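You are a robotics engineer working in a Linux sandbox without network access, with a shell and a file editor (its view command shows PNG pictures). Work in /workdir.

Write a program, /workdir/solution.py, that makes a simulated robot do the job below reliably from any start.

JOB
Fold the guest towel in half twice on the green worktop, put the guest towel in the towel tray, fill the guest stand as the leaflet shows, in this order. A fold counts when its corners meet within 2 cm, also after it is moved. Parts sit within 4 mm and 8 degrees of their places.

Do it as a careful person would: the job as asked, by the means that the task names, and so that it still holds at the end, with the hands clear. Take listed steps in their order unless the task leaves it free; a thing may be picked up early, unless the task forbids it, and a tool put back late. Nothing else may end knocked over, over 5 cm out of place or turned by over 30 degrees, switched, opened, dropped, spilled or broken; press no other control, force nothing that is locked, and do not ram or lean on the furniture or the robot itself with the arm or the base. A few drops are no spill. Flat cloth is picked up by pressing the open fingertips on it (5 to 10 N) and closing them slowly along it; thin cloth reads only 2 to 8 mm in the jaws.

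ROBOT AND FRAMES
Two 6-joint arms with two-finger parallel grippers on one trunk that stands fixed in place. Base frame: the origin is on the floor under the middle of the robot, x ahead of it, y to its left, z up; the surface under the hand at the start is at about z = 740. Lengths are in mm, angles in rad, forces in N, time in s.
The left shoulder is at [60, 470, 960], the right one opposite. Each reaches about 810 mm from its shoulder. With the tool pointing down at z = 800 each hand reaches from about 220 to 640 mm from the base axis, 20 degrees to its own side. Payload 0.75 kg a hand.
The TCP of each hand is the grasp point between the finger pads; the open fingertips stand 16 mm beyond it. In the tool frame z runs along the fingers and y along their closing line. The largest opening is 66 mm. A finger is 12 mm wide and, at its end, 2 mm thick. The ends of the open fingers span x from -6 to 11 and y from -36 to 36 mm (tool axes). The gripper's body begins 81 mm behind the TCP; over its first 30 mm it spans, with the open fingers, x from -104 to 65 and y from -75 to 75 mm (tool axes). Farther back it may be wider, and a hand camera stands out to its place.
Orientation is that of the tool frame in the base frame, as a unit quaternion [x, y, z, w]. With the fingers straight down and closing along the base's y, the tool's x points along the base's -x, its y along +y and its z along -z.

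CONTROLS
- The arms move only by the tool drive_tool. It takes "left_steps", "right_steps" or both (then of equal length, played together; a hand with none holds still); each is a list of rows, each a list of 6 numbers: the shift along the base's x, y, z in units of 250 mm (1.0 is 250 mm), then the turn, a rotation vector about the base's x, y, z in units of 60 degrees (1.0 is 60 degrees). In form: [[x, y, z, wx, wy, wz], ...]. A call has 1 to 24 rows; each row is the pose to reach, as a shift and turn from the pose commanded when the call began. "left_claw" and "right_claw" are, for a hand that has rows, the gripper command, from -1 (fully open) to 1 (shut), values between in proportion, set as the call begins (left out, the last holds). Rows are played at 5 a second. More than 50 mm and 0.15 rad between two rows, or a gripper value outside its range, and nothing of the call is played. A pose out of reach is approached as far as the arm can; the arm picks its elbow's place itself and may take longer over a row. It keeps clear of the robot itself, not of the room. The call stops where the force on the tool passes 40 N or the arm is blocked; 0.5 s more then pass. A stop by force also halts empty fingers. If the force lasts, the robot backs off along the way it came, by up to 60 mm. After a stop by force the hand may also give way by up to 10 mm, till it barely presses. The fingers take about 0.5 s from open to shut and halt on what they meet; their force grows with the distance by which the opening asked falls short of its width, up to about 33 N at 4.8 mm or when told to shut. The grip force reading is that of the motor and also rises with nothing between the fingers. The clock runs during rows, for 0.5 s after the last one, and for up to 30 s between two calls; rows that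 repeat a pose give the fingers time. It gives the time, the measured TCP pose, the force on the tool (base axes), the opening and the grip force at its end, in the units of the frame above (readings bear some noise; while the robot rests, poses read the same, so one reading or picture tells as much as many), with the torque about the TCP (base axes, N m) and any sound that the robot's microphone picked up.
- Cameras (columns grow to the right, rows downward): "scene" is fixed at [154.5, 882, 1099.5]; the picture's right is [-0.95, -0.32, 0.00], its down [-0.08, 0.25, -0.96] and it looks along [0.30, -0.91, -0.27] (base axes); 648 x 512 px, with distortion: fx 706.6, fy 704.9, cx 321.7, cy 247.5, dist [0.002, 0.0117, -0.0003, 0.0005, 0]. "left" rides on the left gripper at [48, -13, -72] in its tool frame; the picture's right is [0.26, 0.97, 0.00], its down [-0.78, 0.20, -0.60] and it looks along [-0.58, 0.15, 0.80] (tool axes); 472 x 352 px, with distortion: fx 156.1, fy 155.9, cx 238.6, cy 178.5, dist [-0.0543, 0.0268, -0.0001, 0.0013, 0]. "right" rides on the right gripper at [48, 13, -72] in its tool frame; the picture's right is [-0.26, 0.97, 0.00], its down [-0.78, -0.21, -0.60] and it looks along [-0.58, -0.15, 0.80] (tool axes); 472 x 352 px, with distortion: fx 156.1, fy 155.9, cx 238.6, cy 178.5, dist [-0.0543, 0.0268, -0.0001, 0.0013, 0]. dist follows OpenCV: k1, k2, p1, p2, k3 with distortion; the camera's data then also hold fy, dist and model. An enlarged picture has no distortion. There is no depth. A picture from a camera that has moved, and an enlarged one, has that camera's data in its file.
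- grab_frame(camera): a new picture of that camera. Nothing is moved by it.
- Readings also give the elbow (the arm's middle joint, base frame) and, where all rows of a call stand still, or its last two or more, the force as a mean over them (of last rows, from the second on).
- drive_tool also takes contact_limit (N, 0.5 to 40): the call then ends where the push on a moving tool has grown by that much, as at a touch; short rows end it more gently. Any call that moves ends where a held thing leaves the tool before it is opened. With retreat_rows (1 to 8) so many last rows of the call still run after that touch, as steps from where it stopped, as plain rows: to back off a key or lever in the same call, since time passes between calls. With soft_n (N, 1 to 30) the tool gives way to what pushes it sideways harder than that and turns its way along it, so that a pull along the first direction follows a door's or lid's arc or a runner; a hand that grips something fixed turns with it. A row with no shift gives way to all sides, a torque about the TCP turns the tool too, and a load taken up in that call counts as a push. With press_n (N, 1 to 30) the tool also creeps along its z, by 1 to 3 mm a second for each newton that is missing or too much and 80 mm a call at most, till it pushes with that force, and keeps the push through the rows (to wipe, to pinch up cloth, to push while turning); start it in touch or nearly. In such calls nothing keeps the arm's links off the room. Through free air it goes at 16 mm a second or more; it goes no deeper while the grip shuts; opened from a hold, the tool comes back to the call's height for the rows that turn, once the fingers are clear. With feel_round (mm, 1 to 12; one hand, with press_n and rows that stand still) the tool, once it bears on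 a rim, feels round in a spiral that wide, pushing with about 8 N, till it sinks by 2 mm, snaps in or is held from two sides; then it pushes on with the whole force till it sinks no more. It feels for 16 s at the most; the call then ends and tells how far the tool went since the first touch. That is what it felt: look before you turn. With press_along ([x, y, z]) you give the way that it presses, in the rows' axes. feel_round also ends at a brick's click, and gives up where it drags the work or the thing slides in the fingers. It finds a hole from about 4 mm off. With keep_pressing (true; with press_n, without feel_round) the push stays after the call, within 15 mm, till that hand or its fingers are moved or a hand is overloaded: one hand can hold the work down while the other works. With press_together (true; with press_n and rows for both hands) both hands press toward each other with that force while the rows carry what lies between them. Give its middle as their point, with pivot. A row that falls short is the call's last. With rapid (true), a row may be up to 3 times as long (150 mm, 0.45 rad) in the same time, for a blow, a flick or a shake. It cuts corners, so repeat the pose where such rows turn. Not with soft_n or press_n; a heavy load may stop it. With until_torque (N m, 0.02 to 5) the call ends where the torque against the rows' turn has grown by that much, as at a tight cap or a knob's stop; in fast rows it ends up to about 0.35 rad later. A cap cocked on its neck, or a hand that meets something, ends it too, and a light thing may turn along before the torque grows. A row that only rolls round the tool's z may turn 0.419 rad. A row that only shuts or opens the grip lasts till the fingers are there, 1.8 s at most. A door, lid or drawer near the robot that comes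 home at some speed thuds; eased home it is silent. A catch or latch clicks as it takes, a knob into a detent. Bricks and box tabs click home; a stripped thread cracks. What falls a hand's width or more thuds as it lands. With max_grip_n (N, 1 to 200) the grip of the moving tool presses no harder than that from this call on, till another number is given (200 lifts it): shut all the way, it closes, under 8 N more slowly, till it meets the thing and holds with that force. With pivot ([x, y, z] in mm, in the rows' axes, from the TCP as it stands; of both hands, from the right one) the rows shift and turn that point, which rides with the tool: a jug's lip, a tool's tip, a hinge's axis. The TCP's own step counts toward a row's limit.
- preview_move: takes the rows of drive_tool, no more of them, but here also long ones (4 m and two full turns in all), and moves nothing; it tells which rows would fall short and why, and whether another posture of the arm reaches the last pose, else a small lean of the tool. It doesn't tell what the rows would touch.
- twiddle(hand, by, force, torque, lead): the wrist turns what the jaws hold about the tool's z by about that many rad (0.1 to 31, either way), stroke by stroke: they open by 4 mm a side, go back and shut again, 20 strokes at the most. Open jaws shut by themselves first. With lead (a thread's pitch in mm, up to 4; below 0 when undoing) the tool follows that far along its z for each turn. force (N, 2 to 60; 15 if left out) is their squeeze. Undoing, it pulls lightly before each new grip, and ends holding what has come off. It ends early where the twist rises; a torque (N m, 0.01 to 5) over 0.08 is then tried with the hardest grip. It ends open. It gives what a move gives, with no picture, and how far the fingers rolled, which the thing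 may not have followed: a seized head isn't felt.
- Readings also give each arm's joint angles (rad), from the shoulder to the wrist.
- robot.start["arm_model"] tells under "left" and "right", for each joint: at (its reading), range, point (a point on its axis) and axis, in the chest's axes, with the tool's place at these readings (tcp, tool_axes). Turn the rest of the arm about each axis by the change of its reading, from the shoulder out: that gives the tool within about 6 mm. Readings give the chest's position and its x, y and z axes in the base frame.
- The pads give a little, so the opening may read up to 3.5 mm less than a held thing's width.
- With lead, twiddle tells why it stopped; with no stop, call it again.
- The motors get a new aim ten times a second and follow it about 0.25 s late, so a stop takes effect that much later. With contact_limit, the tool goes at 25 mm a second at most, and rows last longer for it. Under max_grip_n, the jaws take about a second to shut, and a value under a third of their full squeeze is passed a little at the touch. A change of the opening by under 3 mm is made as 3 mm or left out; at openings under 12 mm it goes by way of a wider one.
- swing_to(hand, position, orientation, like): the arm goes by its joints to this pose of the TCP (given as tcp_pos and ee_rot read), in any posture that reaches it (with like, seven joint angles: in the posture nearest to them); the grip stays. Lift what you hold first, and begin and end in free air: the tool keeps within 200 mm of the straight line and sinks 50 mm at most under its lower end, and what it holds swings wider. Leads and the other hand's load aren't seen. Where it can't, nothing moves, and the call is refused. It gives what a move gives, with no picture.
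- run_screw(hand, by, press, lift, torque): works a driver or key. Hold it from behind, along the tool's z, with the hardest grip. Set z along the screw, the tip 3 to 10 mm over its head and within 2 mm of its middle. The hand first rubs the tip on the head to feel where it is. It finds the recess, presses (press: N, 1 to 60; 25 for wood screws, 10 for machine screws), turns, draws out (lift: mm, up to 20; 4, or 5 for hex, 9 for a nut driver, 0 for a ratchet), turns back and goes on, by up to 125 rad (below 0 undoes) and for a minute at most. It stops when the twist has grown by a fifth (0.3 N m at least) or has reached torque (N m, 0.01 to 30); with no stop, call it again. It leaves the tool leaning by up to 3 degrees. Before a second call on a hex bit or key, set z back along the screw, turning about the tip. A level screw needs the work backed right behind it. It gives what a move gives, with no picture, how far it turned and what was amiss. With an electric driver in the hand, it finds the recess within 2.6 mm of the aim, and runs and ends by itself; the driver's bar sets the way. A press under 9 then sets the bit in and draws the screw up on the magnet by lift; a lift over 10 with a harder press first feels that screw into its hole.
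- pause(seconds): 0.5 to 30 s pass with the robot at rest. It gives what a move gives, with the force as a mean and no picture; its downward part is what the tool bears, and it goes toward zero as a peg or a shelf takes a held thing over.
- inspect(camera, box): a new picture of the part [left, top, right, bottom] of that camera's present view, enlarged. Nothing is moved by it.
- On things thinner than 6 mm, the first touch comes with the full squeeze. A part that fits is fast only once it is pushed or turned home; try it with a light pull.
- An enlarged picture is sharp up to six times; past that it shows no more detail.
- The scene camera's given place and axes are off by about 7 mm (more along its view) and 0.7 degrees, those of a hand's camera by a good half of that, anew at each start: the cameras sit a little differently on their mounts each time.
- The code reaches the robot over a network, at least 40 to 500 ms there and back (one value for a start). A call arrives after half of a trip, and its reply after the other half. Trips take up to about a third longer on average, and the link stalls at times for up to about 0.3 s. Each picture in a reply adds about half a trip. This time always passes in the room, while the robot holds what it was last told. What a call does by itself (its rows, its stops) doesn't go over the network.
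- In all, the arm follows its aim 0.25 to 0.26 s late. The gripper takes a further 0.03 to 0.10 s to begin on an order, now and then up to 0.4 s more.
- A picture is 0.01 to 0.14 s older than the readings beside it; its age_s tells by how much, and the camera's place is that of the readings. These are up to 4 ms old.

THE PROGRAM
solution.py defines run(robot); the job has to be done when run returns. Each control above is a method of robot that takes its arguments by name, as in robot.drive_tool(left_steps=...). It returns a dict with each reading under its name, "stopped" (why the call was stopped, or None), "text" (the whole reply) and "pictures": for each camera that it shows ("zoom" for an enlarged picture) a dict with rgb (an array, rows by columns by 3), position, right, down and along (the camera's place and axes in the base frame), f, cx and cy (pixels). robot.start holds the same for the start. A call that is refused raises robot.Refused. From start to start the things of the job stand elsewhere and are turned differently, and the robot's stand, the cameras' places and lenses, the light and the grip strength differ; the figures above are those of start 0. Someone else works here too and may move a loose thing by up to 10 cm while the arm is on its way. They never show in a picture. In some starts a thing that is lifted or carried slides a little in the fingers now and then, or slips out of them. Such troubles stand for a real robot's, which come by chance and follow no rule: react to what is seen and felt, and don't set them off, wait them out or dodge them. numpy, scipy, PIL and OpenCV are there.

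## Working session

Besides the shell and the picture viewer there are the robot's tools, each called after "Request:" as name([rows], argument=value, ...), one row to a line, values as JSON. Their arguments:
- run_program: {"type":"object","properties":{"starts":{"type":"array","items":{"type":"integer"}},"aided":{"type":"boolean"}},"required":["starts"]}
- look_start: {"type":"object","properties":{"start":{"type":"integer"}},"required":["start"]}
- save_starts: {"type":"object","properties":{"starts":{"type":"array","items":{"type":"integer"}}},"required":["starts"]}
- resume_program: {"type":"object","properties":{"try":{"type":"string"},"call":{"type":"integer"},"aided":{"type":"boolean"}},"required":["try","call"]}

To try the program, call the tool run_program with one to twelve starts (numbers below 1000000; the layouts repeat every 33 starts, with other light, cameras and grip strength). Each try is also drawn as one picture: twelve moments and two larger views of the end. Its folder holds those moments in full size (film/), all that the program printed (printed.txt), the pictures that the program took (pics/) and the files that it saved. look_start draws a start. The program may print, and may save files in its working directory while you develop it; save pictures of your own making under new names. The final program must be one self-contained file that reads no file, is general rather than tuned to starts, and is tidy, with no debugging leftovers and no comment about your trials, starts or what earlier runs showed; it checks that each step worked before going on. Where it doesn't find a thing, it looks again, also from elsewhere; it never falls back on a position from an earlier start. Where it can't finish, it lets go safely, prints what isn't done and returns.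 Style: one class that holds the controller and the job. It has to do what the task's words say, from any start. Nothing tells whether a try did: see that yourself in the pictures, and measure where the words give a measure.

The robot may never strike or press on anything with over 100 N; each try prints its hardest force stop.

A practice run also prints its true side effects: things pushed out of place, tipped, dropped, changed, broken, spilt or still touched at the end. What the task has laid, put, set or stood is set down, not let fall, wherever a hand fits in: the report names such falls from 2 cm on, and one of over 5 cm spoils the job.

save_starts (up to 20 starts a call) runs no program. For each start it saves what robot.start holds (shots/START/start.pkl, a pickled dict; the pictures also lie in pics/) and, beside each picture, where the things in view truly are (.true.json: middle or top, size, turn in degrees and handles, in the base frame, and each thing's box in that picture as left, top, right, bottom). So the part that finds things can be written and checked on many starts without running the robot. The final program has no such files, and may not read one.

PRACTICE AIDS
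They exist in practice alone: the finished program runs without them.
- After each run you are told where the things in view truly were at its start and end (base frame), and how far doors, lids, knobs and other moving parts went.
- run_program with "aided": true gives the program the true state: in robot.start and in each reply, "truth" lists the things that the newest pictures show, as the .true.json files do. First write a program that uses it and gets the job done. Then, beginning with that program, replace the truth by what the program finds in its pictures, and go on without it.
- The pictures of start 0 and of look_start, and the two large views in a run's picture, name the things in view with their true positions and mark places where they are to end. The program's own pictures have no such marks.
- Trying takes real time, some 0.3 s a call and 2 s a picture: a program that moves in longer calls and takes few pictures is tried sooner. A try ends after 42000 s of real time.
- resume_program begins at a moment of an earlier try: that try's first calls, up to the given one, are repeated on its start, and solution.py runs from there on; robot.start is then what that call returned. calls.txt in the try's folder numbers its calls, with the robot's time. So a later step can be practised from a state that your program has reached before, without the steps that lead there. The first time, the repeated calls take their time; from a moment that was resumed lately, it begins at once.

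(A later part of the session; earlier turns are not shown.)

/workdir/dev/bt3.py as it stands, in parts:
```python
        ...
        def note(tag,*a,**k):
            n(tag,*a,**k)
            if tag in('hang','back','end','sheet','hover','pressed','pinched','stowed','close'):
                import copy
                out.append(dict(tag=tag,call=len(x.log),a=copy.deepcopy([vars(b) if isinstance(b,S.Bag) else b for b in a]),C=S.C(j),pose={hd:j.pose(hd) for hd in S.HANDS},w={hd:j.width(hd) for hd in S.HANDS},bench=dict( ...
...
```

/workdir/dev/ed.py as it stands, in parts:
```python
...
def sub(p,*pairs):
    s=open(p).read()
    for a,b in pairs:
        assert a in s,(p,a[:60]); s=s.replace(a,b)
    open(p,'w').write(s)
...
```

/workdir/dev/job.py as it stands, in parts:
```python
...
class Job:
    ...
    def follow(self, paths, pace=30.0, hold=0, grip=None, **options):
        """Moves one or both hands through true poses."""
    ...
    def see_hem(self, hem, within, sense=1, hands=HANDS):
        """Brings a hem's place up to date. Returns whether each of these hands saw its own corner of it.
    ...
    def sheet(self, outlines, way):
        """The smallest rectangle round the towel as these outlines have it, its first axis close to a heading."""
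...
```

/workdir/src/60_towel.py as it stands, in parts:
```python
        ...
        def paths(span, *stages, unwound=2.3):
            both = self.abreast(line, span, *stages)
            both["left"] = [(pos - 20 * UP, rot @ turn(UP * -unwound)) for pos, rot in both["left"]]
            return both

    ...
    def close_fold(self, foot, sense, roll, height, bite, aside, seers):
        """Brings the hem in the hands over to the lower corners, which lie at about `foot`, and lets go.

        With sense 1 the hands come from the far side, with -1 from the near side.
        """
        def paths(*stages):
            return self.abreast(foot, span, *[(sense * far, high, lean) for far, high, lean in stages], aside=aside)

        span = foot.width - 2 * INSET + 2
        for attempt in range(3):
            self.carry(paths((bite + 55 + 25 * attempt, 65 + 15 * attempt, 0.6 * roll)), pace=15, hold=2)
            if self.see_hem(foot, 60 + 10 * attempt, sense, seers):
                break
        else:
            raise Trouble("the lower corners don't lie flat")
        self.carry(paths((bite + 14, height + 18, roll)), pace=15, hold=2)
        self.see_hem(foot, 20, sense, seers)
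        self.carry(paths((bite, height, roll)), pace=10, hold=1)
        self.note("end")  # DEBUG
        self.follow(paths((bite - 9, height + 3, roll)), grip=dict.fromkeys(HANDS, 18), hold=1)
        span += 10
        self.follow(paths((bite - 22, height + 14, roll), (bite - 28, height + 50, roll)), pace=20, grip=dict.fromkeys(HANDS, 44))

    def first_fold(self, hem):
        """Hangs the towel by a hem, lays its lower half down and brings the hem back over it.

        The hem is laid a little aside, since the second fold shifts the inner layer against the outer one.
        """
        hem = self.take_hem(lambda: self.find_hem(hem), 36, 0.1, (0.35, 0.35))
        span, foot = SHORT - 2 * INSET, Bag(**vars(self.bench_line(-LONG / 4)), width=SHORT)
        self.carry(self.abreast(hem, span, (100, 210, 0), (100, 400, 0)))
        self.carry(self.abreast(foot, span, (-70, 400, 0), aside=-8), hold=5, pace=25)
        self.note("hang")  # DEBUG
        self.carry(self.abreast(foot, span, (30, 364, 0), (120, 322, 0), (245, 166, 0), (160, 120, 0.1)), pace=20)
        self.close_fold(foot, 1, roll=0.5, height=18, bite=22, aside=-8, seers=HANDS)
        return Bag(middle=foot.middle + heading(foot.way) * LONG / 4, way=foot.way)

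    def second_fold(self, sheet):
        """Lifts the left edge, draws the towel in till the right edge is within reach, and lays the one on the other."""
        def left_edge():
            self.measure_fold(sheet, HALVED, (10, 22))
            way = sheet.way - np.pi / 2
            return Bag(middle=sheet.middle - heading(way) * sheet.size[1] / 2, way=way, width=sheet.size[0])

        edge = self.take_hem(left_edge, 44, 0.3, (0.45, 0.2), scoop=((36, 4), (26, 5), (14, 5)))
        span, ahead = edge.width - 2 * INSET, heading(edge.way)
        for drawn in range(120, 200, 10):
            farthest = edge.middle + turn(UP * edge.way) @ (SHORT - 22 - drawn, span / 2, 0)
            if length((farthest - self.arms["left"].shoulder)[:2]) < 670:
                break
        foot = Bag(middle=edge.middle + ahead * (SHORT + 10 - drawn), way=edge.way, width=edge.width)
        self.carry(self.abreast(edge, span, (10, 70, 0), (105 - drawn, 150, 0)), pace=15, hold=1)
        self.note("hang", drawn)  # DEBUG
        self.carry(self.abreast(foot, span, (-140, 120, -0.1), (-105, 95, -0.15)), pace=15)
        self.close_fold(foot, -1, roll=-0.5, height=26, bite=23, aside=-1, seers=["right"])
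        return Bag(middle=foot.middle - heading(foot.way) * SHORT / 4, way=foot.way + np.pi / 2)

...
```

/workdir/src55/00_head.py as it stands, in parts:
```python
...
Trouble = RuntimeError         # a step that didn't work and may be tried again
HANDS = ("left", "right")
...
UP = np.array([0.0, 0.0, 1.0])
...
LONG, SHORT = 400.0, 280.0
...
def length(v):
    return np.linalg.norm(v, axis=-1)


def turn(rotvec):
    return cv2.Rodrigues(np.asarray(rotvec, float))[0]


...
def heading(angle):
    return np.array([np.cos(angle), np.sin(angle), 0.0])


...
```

```bash
cd /workdir/dev; python3 - <<'E'
from ed import *
sub('../src/60_towel.py',
('''        With sense 1 the hands come from the far side, with -1 from the near side.
        """''','''        With sense 1 the hands come from the far side, with -1 from the near side.
        Returns how far the cloth now sticks out beyond the lower corner under the right hand.
        """'''),
('''        self.follow(paths((bite - 22, height + 14, roll), (bite - 28, height + 50, roll)), pace=20, grip=dict.fromkeys(HANDS, 44))
''','''        self.follow(paths((bite - 22, height + 14, roll), (bite - 28, height + 50, roll)), 20, 2, dict.fromkeys(HANDS, 44))
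        lower = foot.middle
        if not self.see_hem(foot, 30, sense, ["right"]):
            print("NO CORNER")  # DEBUG
        self.note("jut", (foot.middle - lower) @ turn(UP * self.bench.way), pic=None)  # DEBUG
        return foot.middle - lower
'''),
('''        self.close_fold(foot, 1, roll=0.5, height=18, bite=22, aside=-8, seers=HANDS)
        return Bag(middle=foot.middle + heading(foot.way) * LONG / 4, way=foot.way)''','''        jut = self.close_fold(foot, 1, roll=0.5, height=18, bite=23, aside=-8, seers=HANDS)
        return Bag(middle=foot.middle + heading(foot.way) * LONG / 4, way=foot.way, jut=jut)'''),
('''        self.close_fold(foot, -1, roll=-0.5, height=26, bite=23, aside=-1, seers=["right"])
''','''        jut = self.close_fold(foot, -1, roll=-0.5, height=26, bite=24, aside=0, seers=["right"])
        if length(sheet.jut + jut) > 25:
            raise Trouble("the towel's corners don't meet")
'''))
E
cat ../src/00_head.py | sed -n 1,125p; cat ../src/50_parts.py
```

```text
"""Folds the guest towel twice, lays it in the tray and fills the guest stand."""
import re
from types import SimpleNamespace as Bag

import cv2
import numpy as np
from scipy import ndimage
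from scipy.spatial.transform import Rotation

Trouble = RuntimeError         # a step that didn't work and may be tried again

HANDS = ("left", "right")
SIDES = {"left": 1, "right": -1}
OTHER = {"left": "right", "right": "left"}
UP = np.array([0.0, 0.0, 1.0])
TABLE = 740.0                  # height of the worktop
CLOTH = TABLE + 4.0            # height of the towel lying flat

# The towel, and how it is handled
LONG, SHORT = 400.0, 280.0
HALVED, QUARTERED = (201.0, 301.0), (204.0, 145.0)  # its outline from above, folded once and twice
TRAY_INSIDE = (101.0, 131.0)   # half the tray's inner size
TOWEL_TRIES = 5
INSET = 22.0                   # from a corner to where the fingers take a hem
HANGERS = {hand: np.array([385.0, 80.0 * side, 1385.0]) for hand, side in SIDES.items()}  # where it is let hang

# The arm
JOINTS = [0, 1, 3, 4, 5, 6]    # the readings that belong to real joints
HAND_LENGTH = 200.0            # wrist to TCP
ARM_LENGTH = 606.0             # shoulder to wrist, stretched
ARM_REACH = 582.0              # the part of that which is used
TIP = 16.0                     # fingertips beyond the TCP
OPEN = 66.0
JOINT_PLAY = np.array([2.0, 19.0, 6.0, 2.2, 1.5, 1.5]) / 1000
TILTS = np.arange(0, 0.8, 0.11)  # leans with which a part may be held
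ASIDE = (0, 1.2, 1.6, 1.9, 2.3, 2.7, 3.0, 3.3, 3.6, 3.9)  # how far from the aim a part is tried, one time after the other
PART_GRIP, FULL_GRIP = 22, 200
BEAM_FRONT, BEAM_TOP = 178.0, 872.0  # the robot's low crossbeam, with a margin

# How far the readings may be from the truth. For an arm: joint offsets, sag of shoulder, elbow and wrist,
# shift and turn of the hand, shift of the base. For the scene camera: shift and turn.
ARM_DOUBT = np.r_[.012, .02, .03, .03, .05, .04, .015, .015, .03, 2.5, 1.5, 1.5, .007, .007, .007, 2, 2, 2]
SCENE_DOUBT = np.r_[6, 6, 6, .009, .009, .009]
CAMERA_SLOTS = {"left": np.arange(18), "right": np.arange(18, 36), "scene": np.arange(36, 42)}

# Colours, as stretches of (log red/green, log blue/green) measured from the worktop's green
COLOURS = {
    "green": ((-.04, -.04), (.01, .01)), "pale": ((.14, .17), (.18, -.01)), "lime": ((-.02, -.24), (-.1, -.5)),
    "teal": ((-.35, .14), (-1.1, .14)), "blue": ((-.05, .45), (-.55, .78)), "purple": ((.32, .45), (.6, .85)),
    "red": ((.75, .04), (1.4, -.08)), "orange": ((.56, -.1), (.85, -.6)), "wood": ((.36, -.28), (.55, -.85)),
    "yellow": ((.28, -.6), (.42, -1.8)),
}
LABEL = {name: i for i, name in enumerate([*COLOURS, "dark", "hidden"])}

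# The view from above: its corner, its cells and their size
MAP_CORNER, MAP_SHAPE, CELL = np.array([90.0, -900.0]), (400, 840), 2.0
MAP_POINTS = np.indices(MAP_SHAPE).transpose(1, 2, 0) * CELL + MAP_CORNER

# Where the left and the right hand look from: place, yaw and tilt
SURVEY = [
    (((410, 370, 980), 0.3, 0.45), ((370, -90, 990), 0.7, 0.35)),
    (((340, 90, 980), -0.7, 0.35), ((440, -400, 980), -0.2, 0.5)),
    (((320, 220, 970), -0.1, 0.0), ((320, -170, 970), 0.2, 0.0)),
]
FURTHER_LOOKS = [
    (((300, 520, 950), 0.3, 0.0), ((500, -130, 930), 0.9, 0.45)),
    (((500, 150, 930), -0.6, 0.4), ((300, -500, 960), -0.3, 0.0)),
    (((480, 430, 930), -0.5, 0.3), ((290, -30, 930), 0.4, 0.1)),
]


def unit(v):
    v = np.asarray(v, float)
    return v / (np.linalg.norm(v, axis=-1, keepdims=True) + 1e-12)


def length(v):
    return np.linalg.norm(v, axis=-1)


def turn(rotvec):
    return cv2.Rodrigues(np.asarray(rotvec, float))[0]


def rotvec(matrix):
    return Rotation.from_matrix(matrix).as_rotvec()


def heading(angle):
    return np.array([np.cos(angle), np.sin(angle), 0.0])


def bearing(v):
    return np.arctan2(v[1], v[0])


def wrap(angle, period=2 * np.pi):
    return (angle + period / 2) % period - period / 2


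def at(xy, z):
    return np.array([xy[0], xy[1], z], float)


def tool_axes(yaw, tilt=0.0, toward=None):
    """Fingers down, camera facing `yaw`, then leaned by `tilt` toward a heading."""
    toward = yaw if toward is None else toward
    return turn(heading(toward - np.pi / 2) * tilt) @ turn(UP * yaw) @ np.diag([-1.0, 1.0, -1.0])


def ring(z, radius, half=(0, 0), middle=(0, 0)):
    """A level circle, or with `half` a rectangle with rounded corners."""
    angles = (np.arange(32) + 0.5) * np.pi / 16
    spokes = np.c_[np.cos(angles), np.sin(angles)]
    return np.c_[middle + spokes * radius + np.sign(spokes) * half, np.full(32, float(z))]


def solid(low, high, radius, half=(0, 0), top_radius=None, rounding=0.0):
    """Points whose hull is an upright cylinder, cone or box, its lower and upper edges rounded."""
    steps = np.unique(np.array([(0.08, 0.62), (0.62, 0.08)]) * rounding, axis=0)
    return np.vstack([ring(low + rise, radius - inset, half) for rise, inset in steps]
                     + [ring(high - drop, (top_radius or radius) - inset, half) for drop, inset in steps[::-1]])


def project(view, points):

    # ------------------------------------------------------------------ planning the parts' moves

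    def place_now(self, thing):
        support = next(iter(self.held), thing.seat[0] if thing.base > TABLE else None)
        return Bag(pos=self.place_of(thing)[0], yaw=self.estimate[thing.slots[2]], on=support)

    def seat_of(self, thing):
        support = self.things[thing.seat[0]]
        pos, rot = self.place_of(support)
        if support.turns and rot[0, 1] < 0:
            rot = rot @ turn(UP * np.pi)
        return Bag(pos=pos + rot @ thing.seat[1:], yaw=bearing(rot[:, 0]), on=support.name)

    @staticmethod
    def holding_pose(thing, pos, yaw, tilt):
        rot = tool_axes(yaw, tilt)
        return pos + UP * thing.pinch[0] + (thing.pinch[1] - TIP) * rot[:, 2], rot

    def grips(self, hand, thing, place, side, opening, tilts):
        """For each tilt, the merit and the yaw of the best way to hold the thing at this place."""
        outward = self.outward(hand, place.pos)
        turns = np.arange(-1.8, 1.81, 0.2)
        if thing.turns:
            turns = wrap(place.yaw + np.pi / 2 * (side + np.array([-1, 1])) - outward)
        poses = [[self.holding_pose(thing, place.pos, outward + yaw, tilt) for yaw in turns] for tilt in tilts]
        pos, rot = (np.array([[pose[k] for pose in row] for row in poses]) for k in (0, 1))
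        able = (np.abs(turns) < 2.2) & self.reaches(hand, pos, rot) & self.reaches(hand, pos + 70 * UP, rot)
        able &= self.wrist_bend(hand, pos, rot) > 0.2
        merit = np.full(able.shape, -np.inf)
        if able.any():
            gap = self.hand_clearance(pos[able], rot[able], opening, (thing.name, place.on))
            merit[able] = np.where(gap > 0, 12 * (1 - np.exp(-np.maximum(gap, 0) / 7)), gap - 20)
        end_on = (tilts < 0.2) * (thing.glossy and place.on is not None)
        merit -= 1.2 * np.abs(turns) ** 1.5 + (5 * np.abs(tilts - 0.35) + 12 * end_on)[:, None]
        return merit.max(1), outward + turns[merit.argmax(1)]

    def plan_move(self, thing, start, goal):
        """The best way for one hand to take the thing from one place to another. A merit under -10 rules it out."""
        best, held = Bag(merit=-np.inf), self.held.get(start.on)
        tilts = np.array([held.tilt + held.slip[3]]) if held else TILTS
        for hand in [start.on] if held else HANDS:
            if max(length(place.pos - self.arms[hand].shoulder) for place in (start, goal)) > 760:
                continue
            for side in [held.side] if held else range(1 + thing.turns):
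                width = 2 * thing.size[side]
                leaving, end_yaws = taking, yaws = self.grips(hand, thing, goal, side, min(width + 10, OPEN), tilts)
                if not held:
                    taking, yaws = self.grips(hand, thing, start, side, min(width + 20, OPEN), tilts)
                merit = np.minimum(taking, leaving) + 0.1 * (taking + leaving) - 2 * side
                k = merit.argmax()
                if merit[k] > best.merit:
                    best = Bag(merit=merit[k], hand=hand, width=width, tilt=tilts[k], yaw=yaws[k], end_yaw=end_yaws[k],
                               side=side, start=start, goal=goal)
        return best

    def plan_detour(self, thing, allowed=None):
        """A move to a free spot, if it can be, one from which the thing gets to its seat in one more move."""
        start, seat = self.place_now(thing), self.seat_of(thing)
        if seat.on != "stand":
            vessel = self.seat_of(self.things[seat.on])
            seat.pos = vessel.pos + thing.seat[1:]
        spots = np.dstack([MAP_POINTS, np.full(MAP_SHAPE, TABLE + 8)])[::8, ::8]
        room = np.minimum(self.clearance(spots, [thing.name]), self.ground.margin[::8, ::8] + 15)
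        room = np.minimum(room, ndimage.distance_transform_edt(~self.ground.towel[::8, ::8]) * 8 * CELL) - thing.size[1]
        near = {hand: length(spots[..., :2] - self.arms[hand].shoulder[:2]) for hand in HANDS}
        takers = [hand for hand in HANDS if length((start.pos - self.arms[hand].shoulder)[:2]) < 715]
        usable = (room > 22) & (self.ground.margin[::8, ::8] > 45) & (length(spots - start.pos) > 40)
        usable &= np.any([(near[hand] < 670) & (near[hand] > 210) for hand in takers], 0) & (length(spots[..., :2]) > 250)
        if allowed is not None:
            usable &= allowed(spots, thing)
        cost = (0.5 * np.abs(np.minimum(room, 75) - 42) + 0.01 * length(spots - start.pos) + 40 * (near["left"] > 660)
                + 0.15 * np.maximum(np.minimum(*near.values()) - 580, 0) + 0.6 * np.maximum(40 - room, 0)
                + 0.4 * np.maximum(300 - spots[..., 0], 0))
        cost[~usable] = np.inf
        best = Bag(merit=-np.inf, worth=-np.inf)
        for _ in range(14):
            if not np.isfinite(cost.min()) or best.worth > 5 - 0.2 * cost.min():
                break
            index = np.unravel_index(cost.argmin(), cost.shape)
            spot = Bag(pos=at(spots[index], TABLE), yaw=seat.yaw, on=None)
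            plan = self.plan_move(thing, start, spot)
            if plan.merit > -10:
                onward = self.plan_move(thing, spot, seat).merit
                plan.worth = min(plan.merit, max(onward, -8 if allowed else -30)) - 0.2 * cost.min()
                best = max(best, plan, key=lambda option: option.worth)
            cost[length(spots - spots[index]) < 45] = np.inf
        return best

    # ------------------------------------------------------------------ moving the parts

    def find_again(self, hand, thing):
        """Looks at the thing from here, and from higher up if it has gone. Returns how far it lay from its place."""
        before = self.place_of(thing)[0]
        view = self.look(hand, THINGS)
        if thing.name not in view.seen and not self.shows(view, thing):
            thing.known = False
            self.travel({hand: self.viewpoint(hand, before, 220)})
            self.look(hand, THINGS)
            raise Trouble(f"the {thing.name} wasn't where it had been")
        return length(self.place_of(thing)[0] - before)

    def pick(self, thing, plan):
        hand, opening = plan.hand, min(plan.width + 20, OPEN)

        def pose(lift):
            place = self.place_now(thing)
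            yaw = plan.yaw + thing.turns * wrap(place.yaw - plan.start.yaw, np.pi)
            return self.holding_pose(thing, place.pos + UP * lift, yaw, plan.tilt)

        self.rest(*[other for other in HANDS if other != hand])
        self.travel({hand: pose(TABLE + 115 - thing.base - thing.pinch[0])}, grip={hand: opening}, max_grip_n=PART_GRIP)
        if plan.start.on is None and self.find_again(hand, thing) > 8:
            raise Trouble(f"the {thing.name} has been moved")
        above = thing.size[2] - thing.pinch[0] + thing.pinch[1] + 14
        self.follow({hand: [pose(above)]}, hold=2)
        if plan.start.on is None and self.find_again(hand, thing) > 6:
            raise Trouble(f"the {thing.name} has been moved")
        self.settle({hand: pose(above - 4)}, 2.5, 2)
        self.follow({hand: [pose(4)]}, pace=12, hold=1)
        self.settle({hand: pose(0)}, 1.0, 3)
        self.stay([hand], 5, grip=0)
        if not -4.5 < self.width(hand) - plan.width < 3:
            raise Trouble(f"the fingers missed the {thing.name}")
        pos, rot = self.pose(hand)
        held = Bag(thing=thing, side=plan.side, tilt=np.arctan2(-rot[2, 0], -rot[2, 2]), yaw=np.pi / 2 * (1 - plan.side), slip=np.zeros(5), misses=0,
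                   pinch=(self.place_of(thing)[0] + UP * thing.pinch[0] - pos) @ rot * [1, 0, 1], width=self.width(hand))
        held.pos, held.rot = self.held_pose(held, held.slip)
        self.held[hand] = held
        thing.known = thing.seated = False

    def carrying_pose(self, hand, place, yaw, lift):
        """The tool's pose that holds the part upright over a place, however it sits in the fingers."""
        held = self.held[hand]
        if held.thing.turns:
            yaw += wrap(place.yaw - held.yaw - yaw, np.pi)
        rot = tool_axes(yaw, held.tilt + held.slip[3])
        return place.pos + UP * lift - rot @ held.pos, rot

    def check_hold(self, hand):
        if abs(self.width(hand) - self.held[hand].width) > 8:
            raise Trouble(f"the {self.held[hand].thing.name} slipped out")

    def put(self, thing, plan):
        hand, seating, beyond = plan.hand, plan.goal.on is not None, thing.pinch[0]

        def place():
            return self.seat_of(thing) if seating else plan.goal

        def pose(lift, aside=0.0):
            pos, rot = self.carrying_pose(hand, place(), plan.end_yaw, lift)
            return pos + aside, rot

        def lift_now():
            pos, rot = self.pose(hand)
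            return (pos + rot @ self.held[hand].pos - place().pos)[2]

        self.travel({hand: pose(TABLE + 108 - plan.goal.pos[2])}, pace=35)
        self.check_hold(hand)
        if seating and self.find_again(hand, self.things["stand"]) > 12:
            raise Trouble("the stand has been moved")
        if not seating:
            self.look(hand, THINGS)
            if self.clearance(plan.goal.pos + 8 * UP) < thing.size[1] + 10:
                raise Trouble("the spot is no longer free")
        rim = self.things[plan.goal.on].size[2] - thing.seat[3] if seating else 0
        for attempt in range(self.held[hand].misses if seating else 0, len(ASIDE)):
            aside = heading(plan.end_yaw + 2.4 * attempt) * ASIDE[attempt]
            self.follow({hand: [pose(rim + 14)]}, pace=20, hold=2)
            self.check_hold(hand)
            self.look(hand)
            if abs(self.held[hand].tilt + self.held[hand].slip[3] - plan.tilt) > 0.1:
                raise Trouble(f"the {thing.name} has turned in the fingers")
            self.settle({hand: pose(rim + 6, aside)}, 1.5, 2, beyond)
            if seating:
                self.look(hand)
                self.settle({hand: pose(rim + 3, aside)}, 0.6, 4, beyond)
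            self.follow({hand: [self.nudged(hand, *pose(max(rim - 7, 1), aside), beyond)]}, pace=3, hold=1)
            if not seating or lift_now() < rim - 3:
                self.stay([hand], 5 if seating else 3, press_n=5 if seating else 2, press_along=[0, 0, -1])
            print("   sunk", lift_now().round(1))  # DEBUG
            if not seating or lift_now() < 0.37 * rim:
                return self.release(hand, place())
            self.held[hand].misses += 1
        raise Trouble(f"the {thing.name} doesn't go into its place")

    def release(self, hand, place):
        """Lets go, and looks whether the part sits where it should."""
        held = self.held.pop(hand)
        thing, (pos, rot) = held.thing, self.pose(hand)
        self.assume(thing, Bag(pos=at(pos + rot @ held.pos, place.pos[2]), yaw=bearing(rot @ held.rot[:, 0])), 2.0)
        thing.seated = place.on is not None
        self.stay([hand], 3, grip=min(held.width + 12, OPEN))
        self.move(hand, pos + UP * 10, at(pos, TABLE + 125), rot=rot, pace=20, hold=2)
        view = self.look(hand)
        if thing.seated and not self.sits(view, thing):
            self.follow({hand: [self.within_reach(hand, at(pos + 25 * rot[:, 0], TABLE + 160), rot)]}, hold=2)
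            view = self.look(hand)
            if not self.sits(view, thing):
                self.unseat(view, thing)
                raise Trouble(f"the {thing.name} doesn't sit in its place")

    def sits(self, view, thing):
        seen_at = self.place_of(thing)[0]
        self.reseat()
        print("   put", thing.name in view.seen, (seen_at - self.place_of(thing)[0]).round(1))  # DEBUG
        there = thing.name in view.seen or thing.seat[0] == "stand" and self.shows(view, thing)
        return there and length(seen_at - self.place_of(thing)[0]) < 3.5

    def unseat(self, view, thing):
        """Notes that the part sits crooked on its place, or has gone from it."""
        seat = self.seat_of(thing)
        self.assume(thing, Bag(pos=seat.pos + 4 * UP, yaw=seat.yaw), 1.0)
        thing.seated = False
        if not self.shows(view, thing):
            thing.known, thing.base = False, TABLE

    def back_off(self):
        """Takes the hands up after a mishap, with the part if it is still held."""
        for hand in HANDS:
            if hand in self.held and abs(self.width(hand) - self.held[hand].width) > 8:
                self.held.pop(hand).thing.base = TABLE
            pos, rot = self.pose(hand)
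            if hand not in self.held and self.width(hand) < OPEN - 4:
                self.stay([hand], 3, grip=min(self.width(hand) + 12, OPEN))
            if pos[2] < TABLE + 120:
                self.follow({hand: [self.within_reach(hand, at(pos, TABLE + 140), rot)]}, pace=20)
        self.reseat()

    def bring(self, thing, done, choose):
        """Moves a part by the plans that `choose` gives until `done`, starting afresh after each mishap."""
        for _ in range(12):
            self.search(self.things["stand"])
            if not self.held:
                self.search(thing)
                if done():
                    return
            plan = choose()
            if plan.merit < -10:
                raise Trouble(f"there is no way to move the {thing.name}")
            print("PLAN", self.state["clock"], thing.name, plan.hand, round(plan.merit, 1), plan.tilt.round(2), plan.goal.on)  # DEBUG
            try:
                if not self.held:
                    self.pick(thing, plan)
                self.put(thing, plan)
                thing.moves += 1
            except Trouble as trouble:
                print("Trying again:", trouble)
                self.back_off()
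        raise Trouble(f"the {thing.name} doesn't get to its place")

    def seat_part(self, thing):
        def choose():
            plan = self.plan_move(thing, self.place_now(thing), self.seat_of(thing))
            if any(held.misses == len(ASIDE) for held in self.held.values()):
                return self.plan_detour(thing)
            if plan.merit < (-10 if thing.moves or self.held else 0):
                detour = self.plan_detour(thing)
                return detour if detour.worth > plan.merit - 3 else plan
            return plan

        thing.moves = 0
        self.bring(thing, lambda: thing.seated, choose)
```

```bash
cd /workdir/src; sed -n 125,217p 00_head.py; cat 30_survey.py
```

```text
def project(view, points):
    seen = (points - view.pos) @ view.rot.T
    return seen[..., :2] / np.maximum(seen[..., 2:], 5.0) * view.focal + view.centre


def on_level(view, pixels, z):
    """Where the rays through these pixels meet the height z."""
    flat = (np.asarray(pixels, float) - view.centre) / view.focal
    rays = np.concatenate([flat, np.ones_like(flat[..., :1])], -1) @ view.rot
    return view.pos + rays * (z - view.pos[2]) / np.minimum(rays[..., 2:], -1e-3)


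def to_cells(points):
    return (np.asarray(points)[..., :2] - MAP_CORNER) / CELL


def from_cells(cells):
    return np.asarray(cells) * CELL + MAP_CORNER


def sample(image, pixels, smooth=False, outside=0):
    pixels = np.asarray(pixels, np.float32)
    return cv2.remap(image, pixels, None, cv2.INTER_LINEAR if smooth else cv2.INTER_NEAREST,
                     borderMode=cv2.BORDER_CONSTANT, borderValue=outside)


def paint(shape, outlines):
    """A mask of the convex hulls of these sets of (column, row) points."""
    mask = np.zeros(shape, np.uint8)
    for points in outlines:
        hull = cv2.convexHull(np.round(np.clip(points, -4000, 4000) * 8).astype(np.int32))
        cv2.fillConvexPoly(mask, hull, 1, shift=3)
    return mask > 0


def grow(mask, cells):
    return cv2.distanceTransform((~mask).astype(np.uint8), cv2.DIST_L2, 5) <= cells


def largest(mask):
    patches, _ = ndimage.label(mask)
    return mask & (patches == np.argmax(np.r_[0, np.bincount(patches.ravel())[1:]]))


def box_points(xs, ys, zs):
    return np.stack(np.meshgrid(xs, ys, zs), -1).reshape(-1, 3)


FINGER_POINTS = 84


def hand_shape(opening):
    """Points on the fingers, the rail, the camera and the block opposite it, in the tool frame."""
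    across, outside, depth = box_points((-1, 0, 1), (0, 1), np.arange(0, 80, 13.0)).T
    finger = np.c_[across * (6 + 0.36 * depth), opening / 2 + outside * (2.5 + 0.37 * depth), TIP - depth]
    return np.vstack([finger, finger * [1, -1, 1], box_points((-32, 0, 32), np.linspace(-76, 76, 9), -81),
                      box_points((42, 65), (-28, 0, 28), (-60, -85)), box_points((-65, -90, -115), (-27, 0, 27), -92)])


def miniature(colour, x, *blends):
    return dict(colours=[colour], trim=["pale", "dark"], blends=list(blends), glossy=True,
                pieces=[solid(0, 58, 13, rounding=2.6), solid(55, 75, 10.1, rounding=1.4)],
                seat=("stand", x, 39.3, POCKET_FLOOR), pinch=(45, 14))


# The stand's pockets, in its own frame (x to the right, y to the back), and the things on the worktop. The parts
# are listed in the leaflet's order, each with its seat (on what, and where) and its pinch (how high on the part
# and how far up the fingers).
POCKET_FLOOR, STAND_TOP = 8.0, 22.0
POCKETS = [ring(20.4, 13.8, middle=(x, 39.3)) for x in (-78, -26, 26, 78)] + [
    ring(20.4, 25.1, middle=(-68, -27)), ring(20.4, 22.1, middle=(72, -27)), ring(20.4, 3, (14.4, 24.4), (4.3, -27))]
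THINGS = {
    "stand": dict(colours=["wood"], pieces=[solid(0.4, STAND_TOP, 0.5, (103.1, 62.1))], pockets=POCKETS, turns=True,
                  load=["blue", "yellow", "red", "purple", "lime", "pale", "teal", "dark"]),
    "tray": dict(colours=["pale"], pieces=[solid(2.6, 25, 12, (90, 120), 15)], turns=True, load=["orange"]),
    "blue miniature": miniature("blue", -78, "teal"),
    "yellow miniature": miniature("yellow", -26, "wood"),
    "red miniature": miniature("red", 26, "orange"),
    "purple miniature": miniature("purple", 78),
    "soap": dict(colours=["lime"], pieces=[solid(0, 28, 4.6, (11.4, 21.4), rounding=4.6)], turns=True,
                 seat=("stand", 4.3, -27, POCKET_FLOOR), pinch=(24, 5)),
    "tumbler": dict(colours=["pale", "dark"], pieces=[solid(0, 71.6, 23.1, top_radius=25.3)],
                    seat=("stand", -68, -27, POCKET_FLOOR), pinch=(56, 12)),
    "cotton pot": dict(colours=["pale"], trim=["dark"], pieces=[solid(0.2, 41.7, 20.9, top_radius=21.3)],
                       seat=("stand", 72, -27, POCKET_FLOOR), pinch=(31, 9)),
    "tumbler cover": dict(colours=["teal"], pieces=[solid(0.3, 13.7, 28.1, top_radius=28.3)],
                          seat=("tumbler", 0, 0, 62.0), pinch=(9, 4.5)),
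    "pot lid": dict(colours=["dark"], trim=["pale"], pieces=[solid(0, 13.7, 23.8)],
                    seat=("cotton pot", 0, 0, 32.0), pinch=(9, 4.5)),
}
PARTS = [name for name, form in THINGS.items() if "seat" in form]



    # ------------------------------------------------------------------ looking round

    def calibrate_fingers(self):
        first = [self.develop(camera, picture) for camera, picture in self.robot.start["pictures"].items()]
        for attempt in range(3):
            sightings = {hand: [] for hand in HANDS}
            for opening in (OPEN, 16):
                if abs(self.width("left") - opening) > 3:
                    self.stay(HANDS, 2, grip=opening)
                for hand in HANDS:
                    x, y = next(view.centre for view in first if view.camera == hand)
                    sightings[hand].append((self.picture(hand, (x - 82, y - 68, x + 76, y + 50)), self.width(hand)))
            if all([self.find_mount(hand, sightings[hand]) for hand in HANDS]):
                return
            self.follow({hand: [(self.pose(hand)[0] + [35, 0, 10], None)] for hand in HANDS}, hold=2)

    def look_from(self, left, right):
        self.travel({hand: (np.array(pos, float), tool_axes(*angles)) for hand, (pos, *angles) in zip(HANDS, (left, right))},
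                    grip={hand: OPEN for hand in HANDS if hand not in self.held})
        return [self.look(hand, THINGS) for hand in HANDS]

    def viewpoint(self, hand, point, height, yaw=None):
        """A pose from which the hand's camera has a point on the worktop well in view."""
        yaw = self.outward(hand, point) if yaw is None else yaw
        for tilt in np.arange(-0.3, 0.9, 0.04):
            pos = at(point, TABLE + height) - heading(yaw) * ((height + 70) * np.tan(tilt + 0.25) - 48)
            if (tilt > 0 or pos[0] < 270) and self.reaches(hand, pos, tool_axes(yaw, tilt)):
                break
        return pos, tool_axes(yaw, tilt)

    def survey(self):
        """Looks over the worktop from several sides, which also calibrates the arms."""
        self.rest(*HANDS)
        views = [self.look(camera, THINGS) for camera in ("scene", *HANDS)]
        for stations in SURVEY:
            views += self.look_from(*stations)
        for stations in FURTHER_LOOKS:
            if not all(thing.known for thing in self.things.values()):
                views += self.look_from(*stations)
        if not self.things["stand"].known:
            raise Trouble("the stand isn't to be seen")
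        self.map_ground(views)

    def search(self, thing):
        for stations in SURVEY[::-1] + FURTHER_LOOKS:
            if not thing.known:
                self.look_from(*stations)
        if not thing.known:
            raise Trouble(f"the {thing.name} isn't to be seen")

    def map_ground(self, views):
        """Maps the worktop, and the heights of what has no model: the towel and the leaning leaflet."""
        green, orange = np.zeros((2, *MAP_SHAPE), bool)
        for view in views:
            above = self.from_above(self.aim(view))
            near = length(MAP_POINTS - view.pos[:2]) < 2.6 * (view.pos[2] - TABLE)
            green |= ndimage.binary_opening(near & (above == LABEL["green"]), np.ones((5, 5)))
            orange |= near & (above == LABEL["orange"])
        towel = largest(ndimage.binary_opening(orange & ~green, np.ones((7, 7))))
        bare = largest(green | grow(towel | self.footprints(), 6))
        worktop = paint(MAP_SHAPE, [np.argwhere(bare)[:, ::-1]])
        stand = self.place_of(self.things["stand"])[0]
        behind = (MAP_POINTS[..., 0] > stand[0]) & (np.abs(MAP_POINTS[..., 1] - stand[1]) < 400)
        leaflet = np.maximum.accumulate(ndimage.binary_opening(behind & ~bare, np.ones((12, 25))), axis=0)
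        self.ground = Bag(margin=ndimage.distance_transform_edt(np.pad(worktop & ~leaflet, 1))[1:-1, 1:-1] * CELL,
                          towel=towel, green=green,
                          leaflet=ndimage.maximum_filter(np.cumsum(leaflet, 0) * 2 * CELL, (13, 15)).clip(0, 270))

    def footprints(self):
        return paint(MAP_SHAPE, [to_cells(self.place_of(thing)[0] + thing.pieces[0] @ self.place_of(thing)[1].T)[:, ::-1]
                                 for thing in self.things.values() if thing.known])

    def clearance(self, points, skip=()):
        """How far these points are from the things, the leaflet and the towel."""
        cells = tuple(np.moveaxis(np.clip(to_cells(points).astype(int), 0, np.array(MAP_SHAPE) - 1), -1, 0))
        relief = np.maximum(self.ground.leaflet[cells], 0 if "towel" in skip else 14 * self.ground.towel[cells])
        gaps = np.where(relief > 0, 0.5 * (points[..., 2] - TABLE - relief), 999.0)
        for thing in self.things.values():
            if thing.known and thing.name not in skip:
                pos, rot = self.place_of(thing)
                local = np.abs((points - pos) @ rot)
                if thing.turns:
                    beyond = local - thing.size
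                else:
                    beyond = np.stack([length(local[..., :2]), local[..., 2]], -1) - thing.size[1:]
                gaps = np.minimum(gaps, length(np.maximum(beyond, 0)) + np.minimum(beyond.max(-1), 0))
        return gaps

    def hand_clearance(self, pos, rot, opening, skip=()):
        points = pos[..., None, :] + hand_shape(opening) @ np.swapaxes(rot, -1, -2)
        return np.minimum(self.clearance(points, skip).min(-1), points[..., FINGER_POINTS:, 2].min(-1) - TABLE - 4)
```

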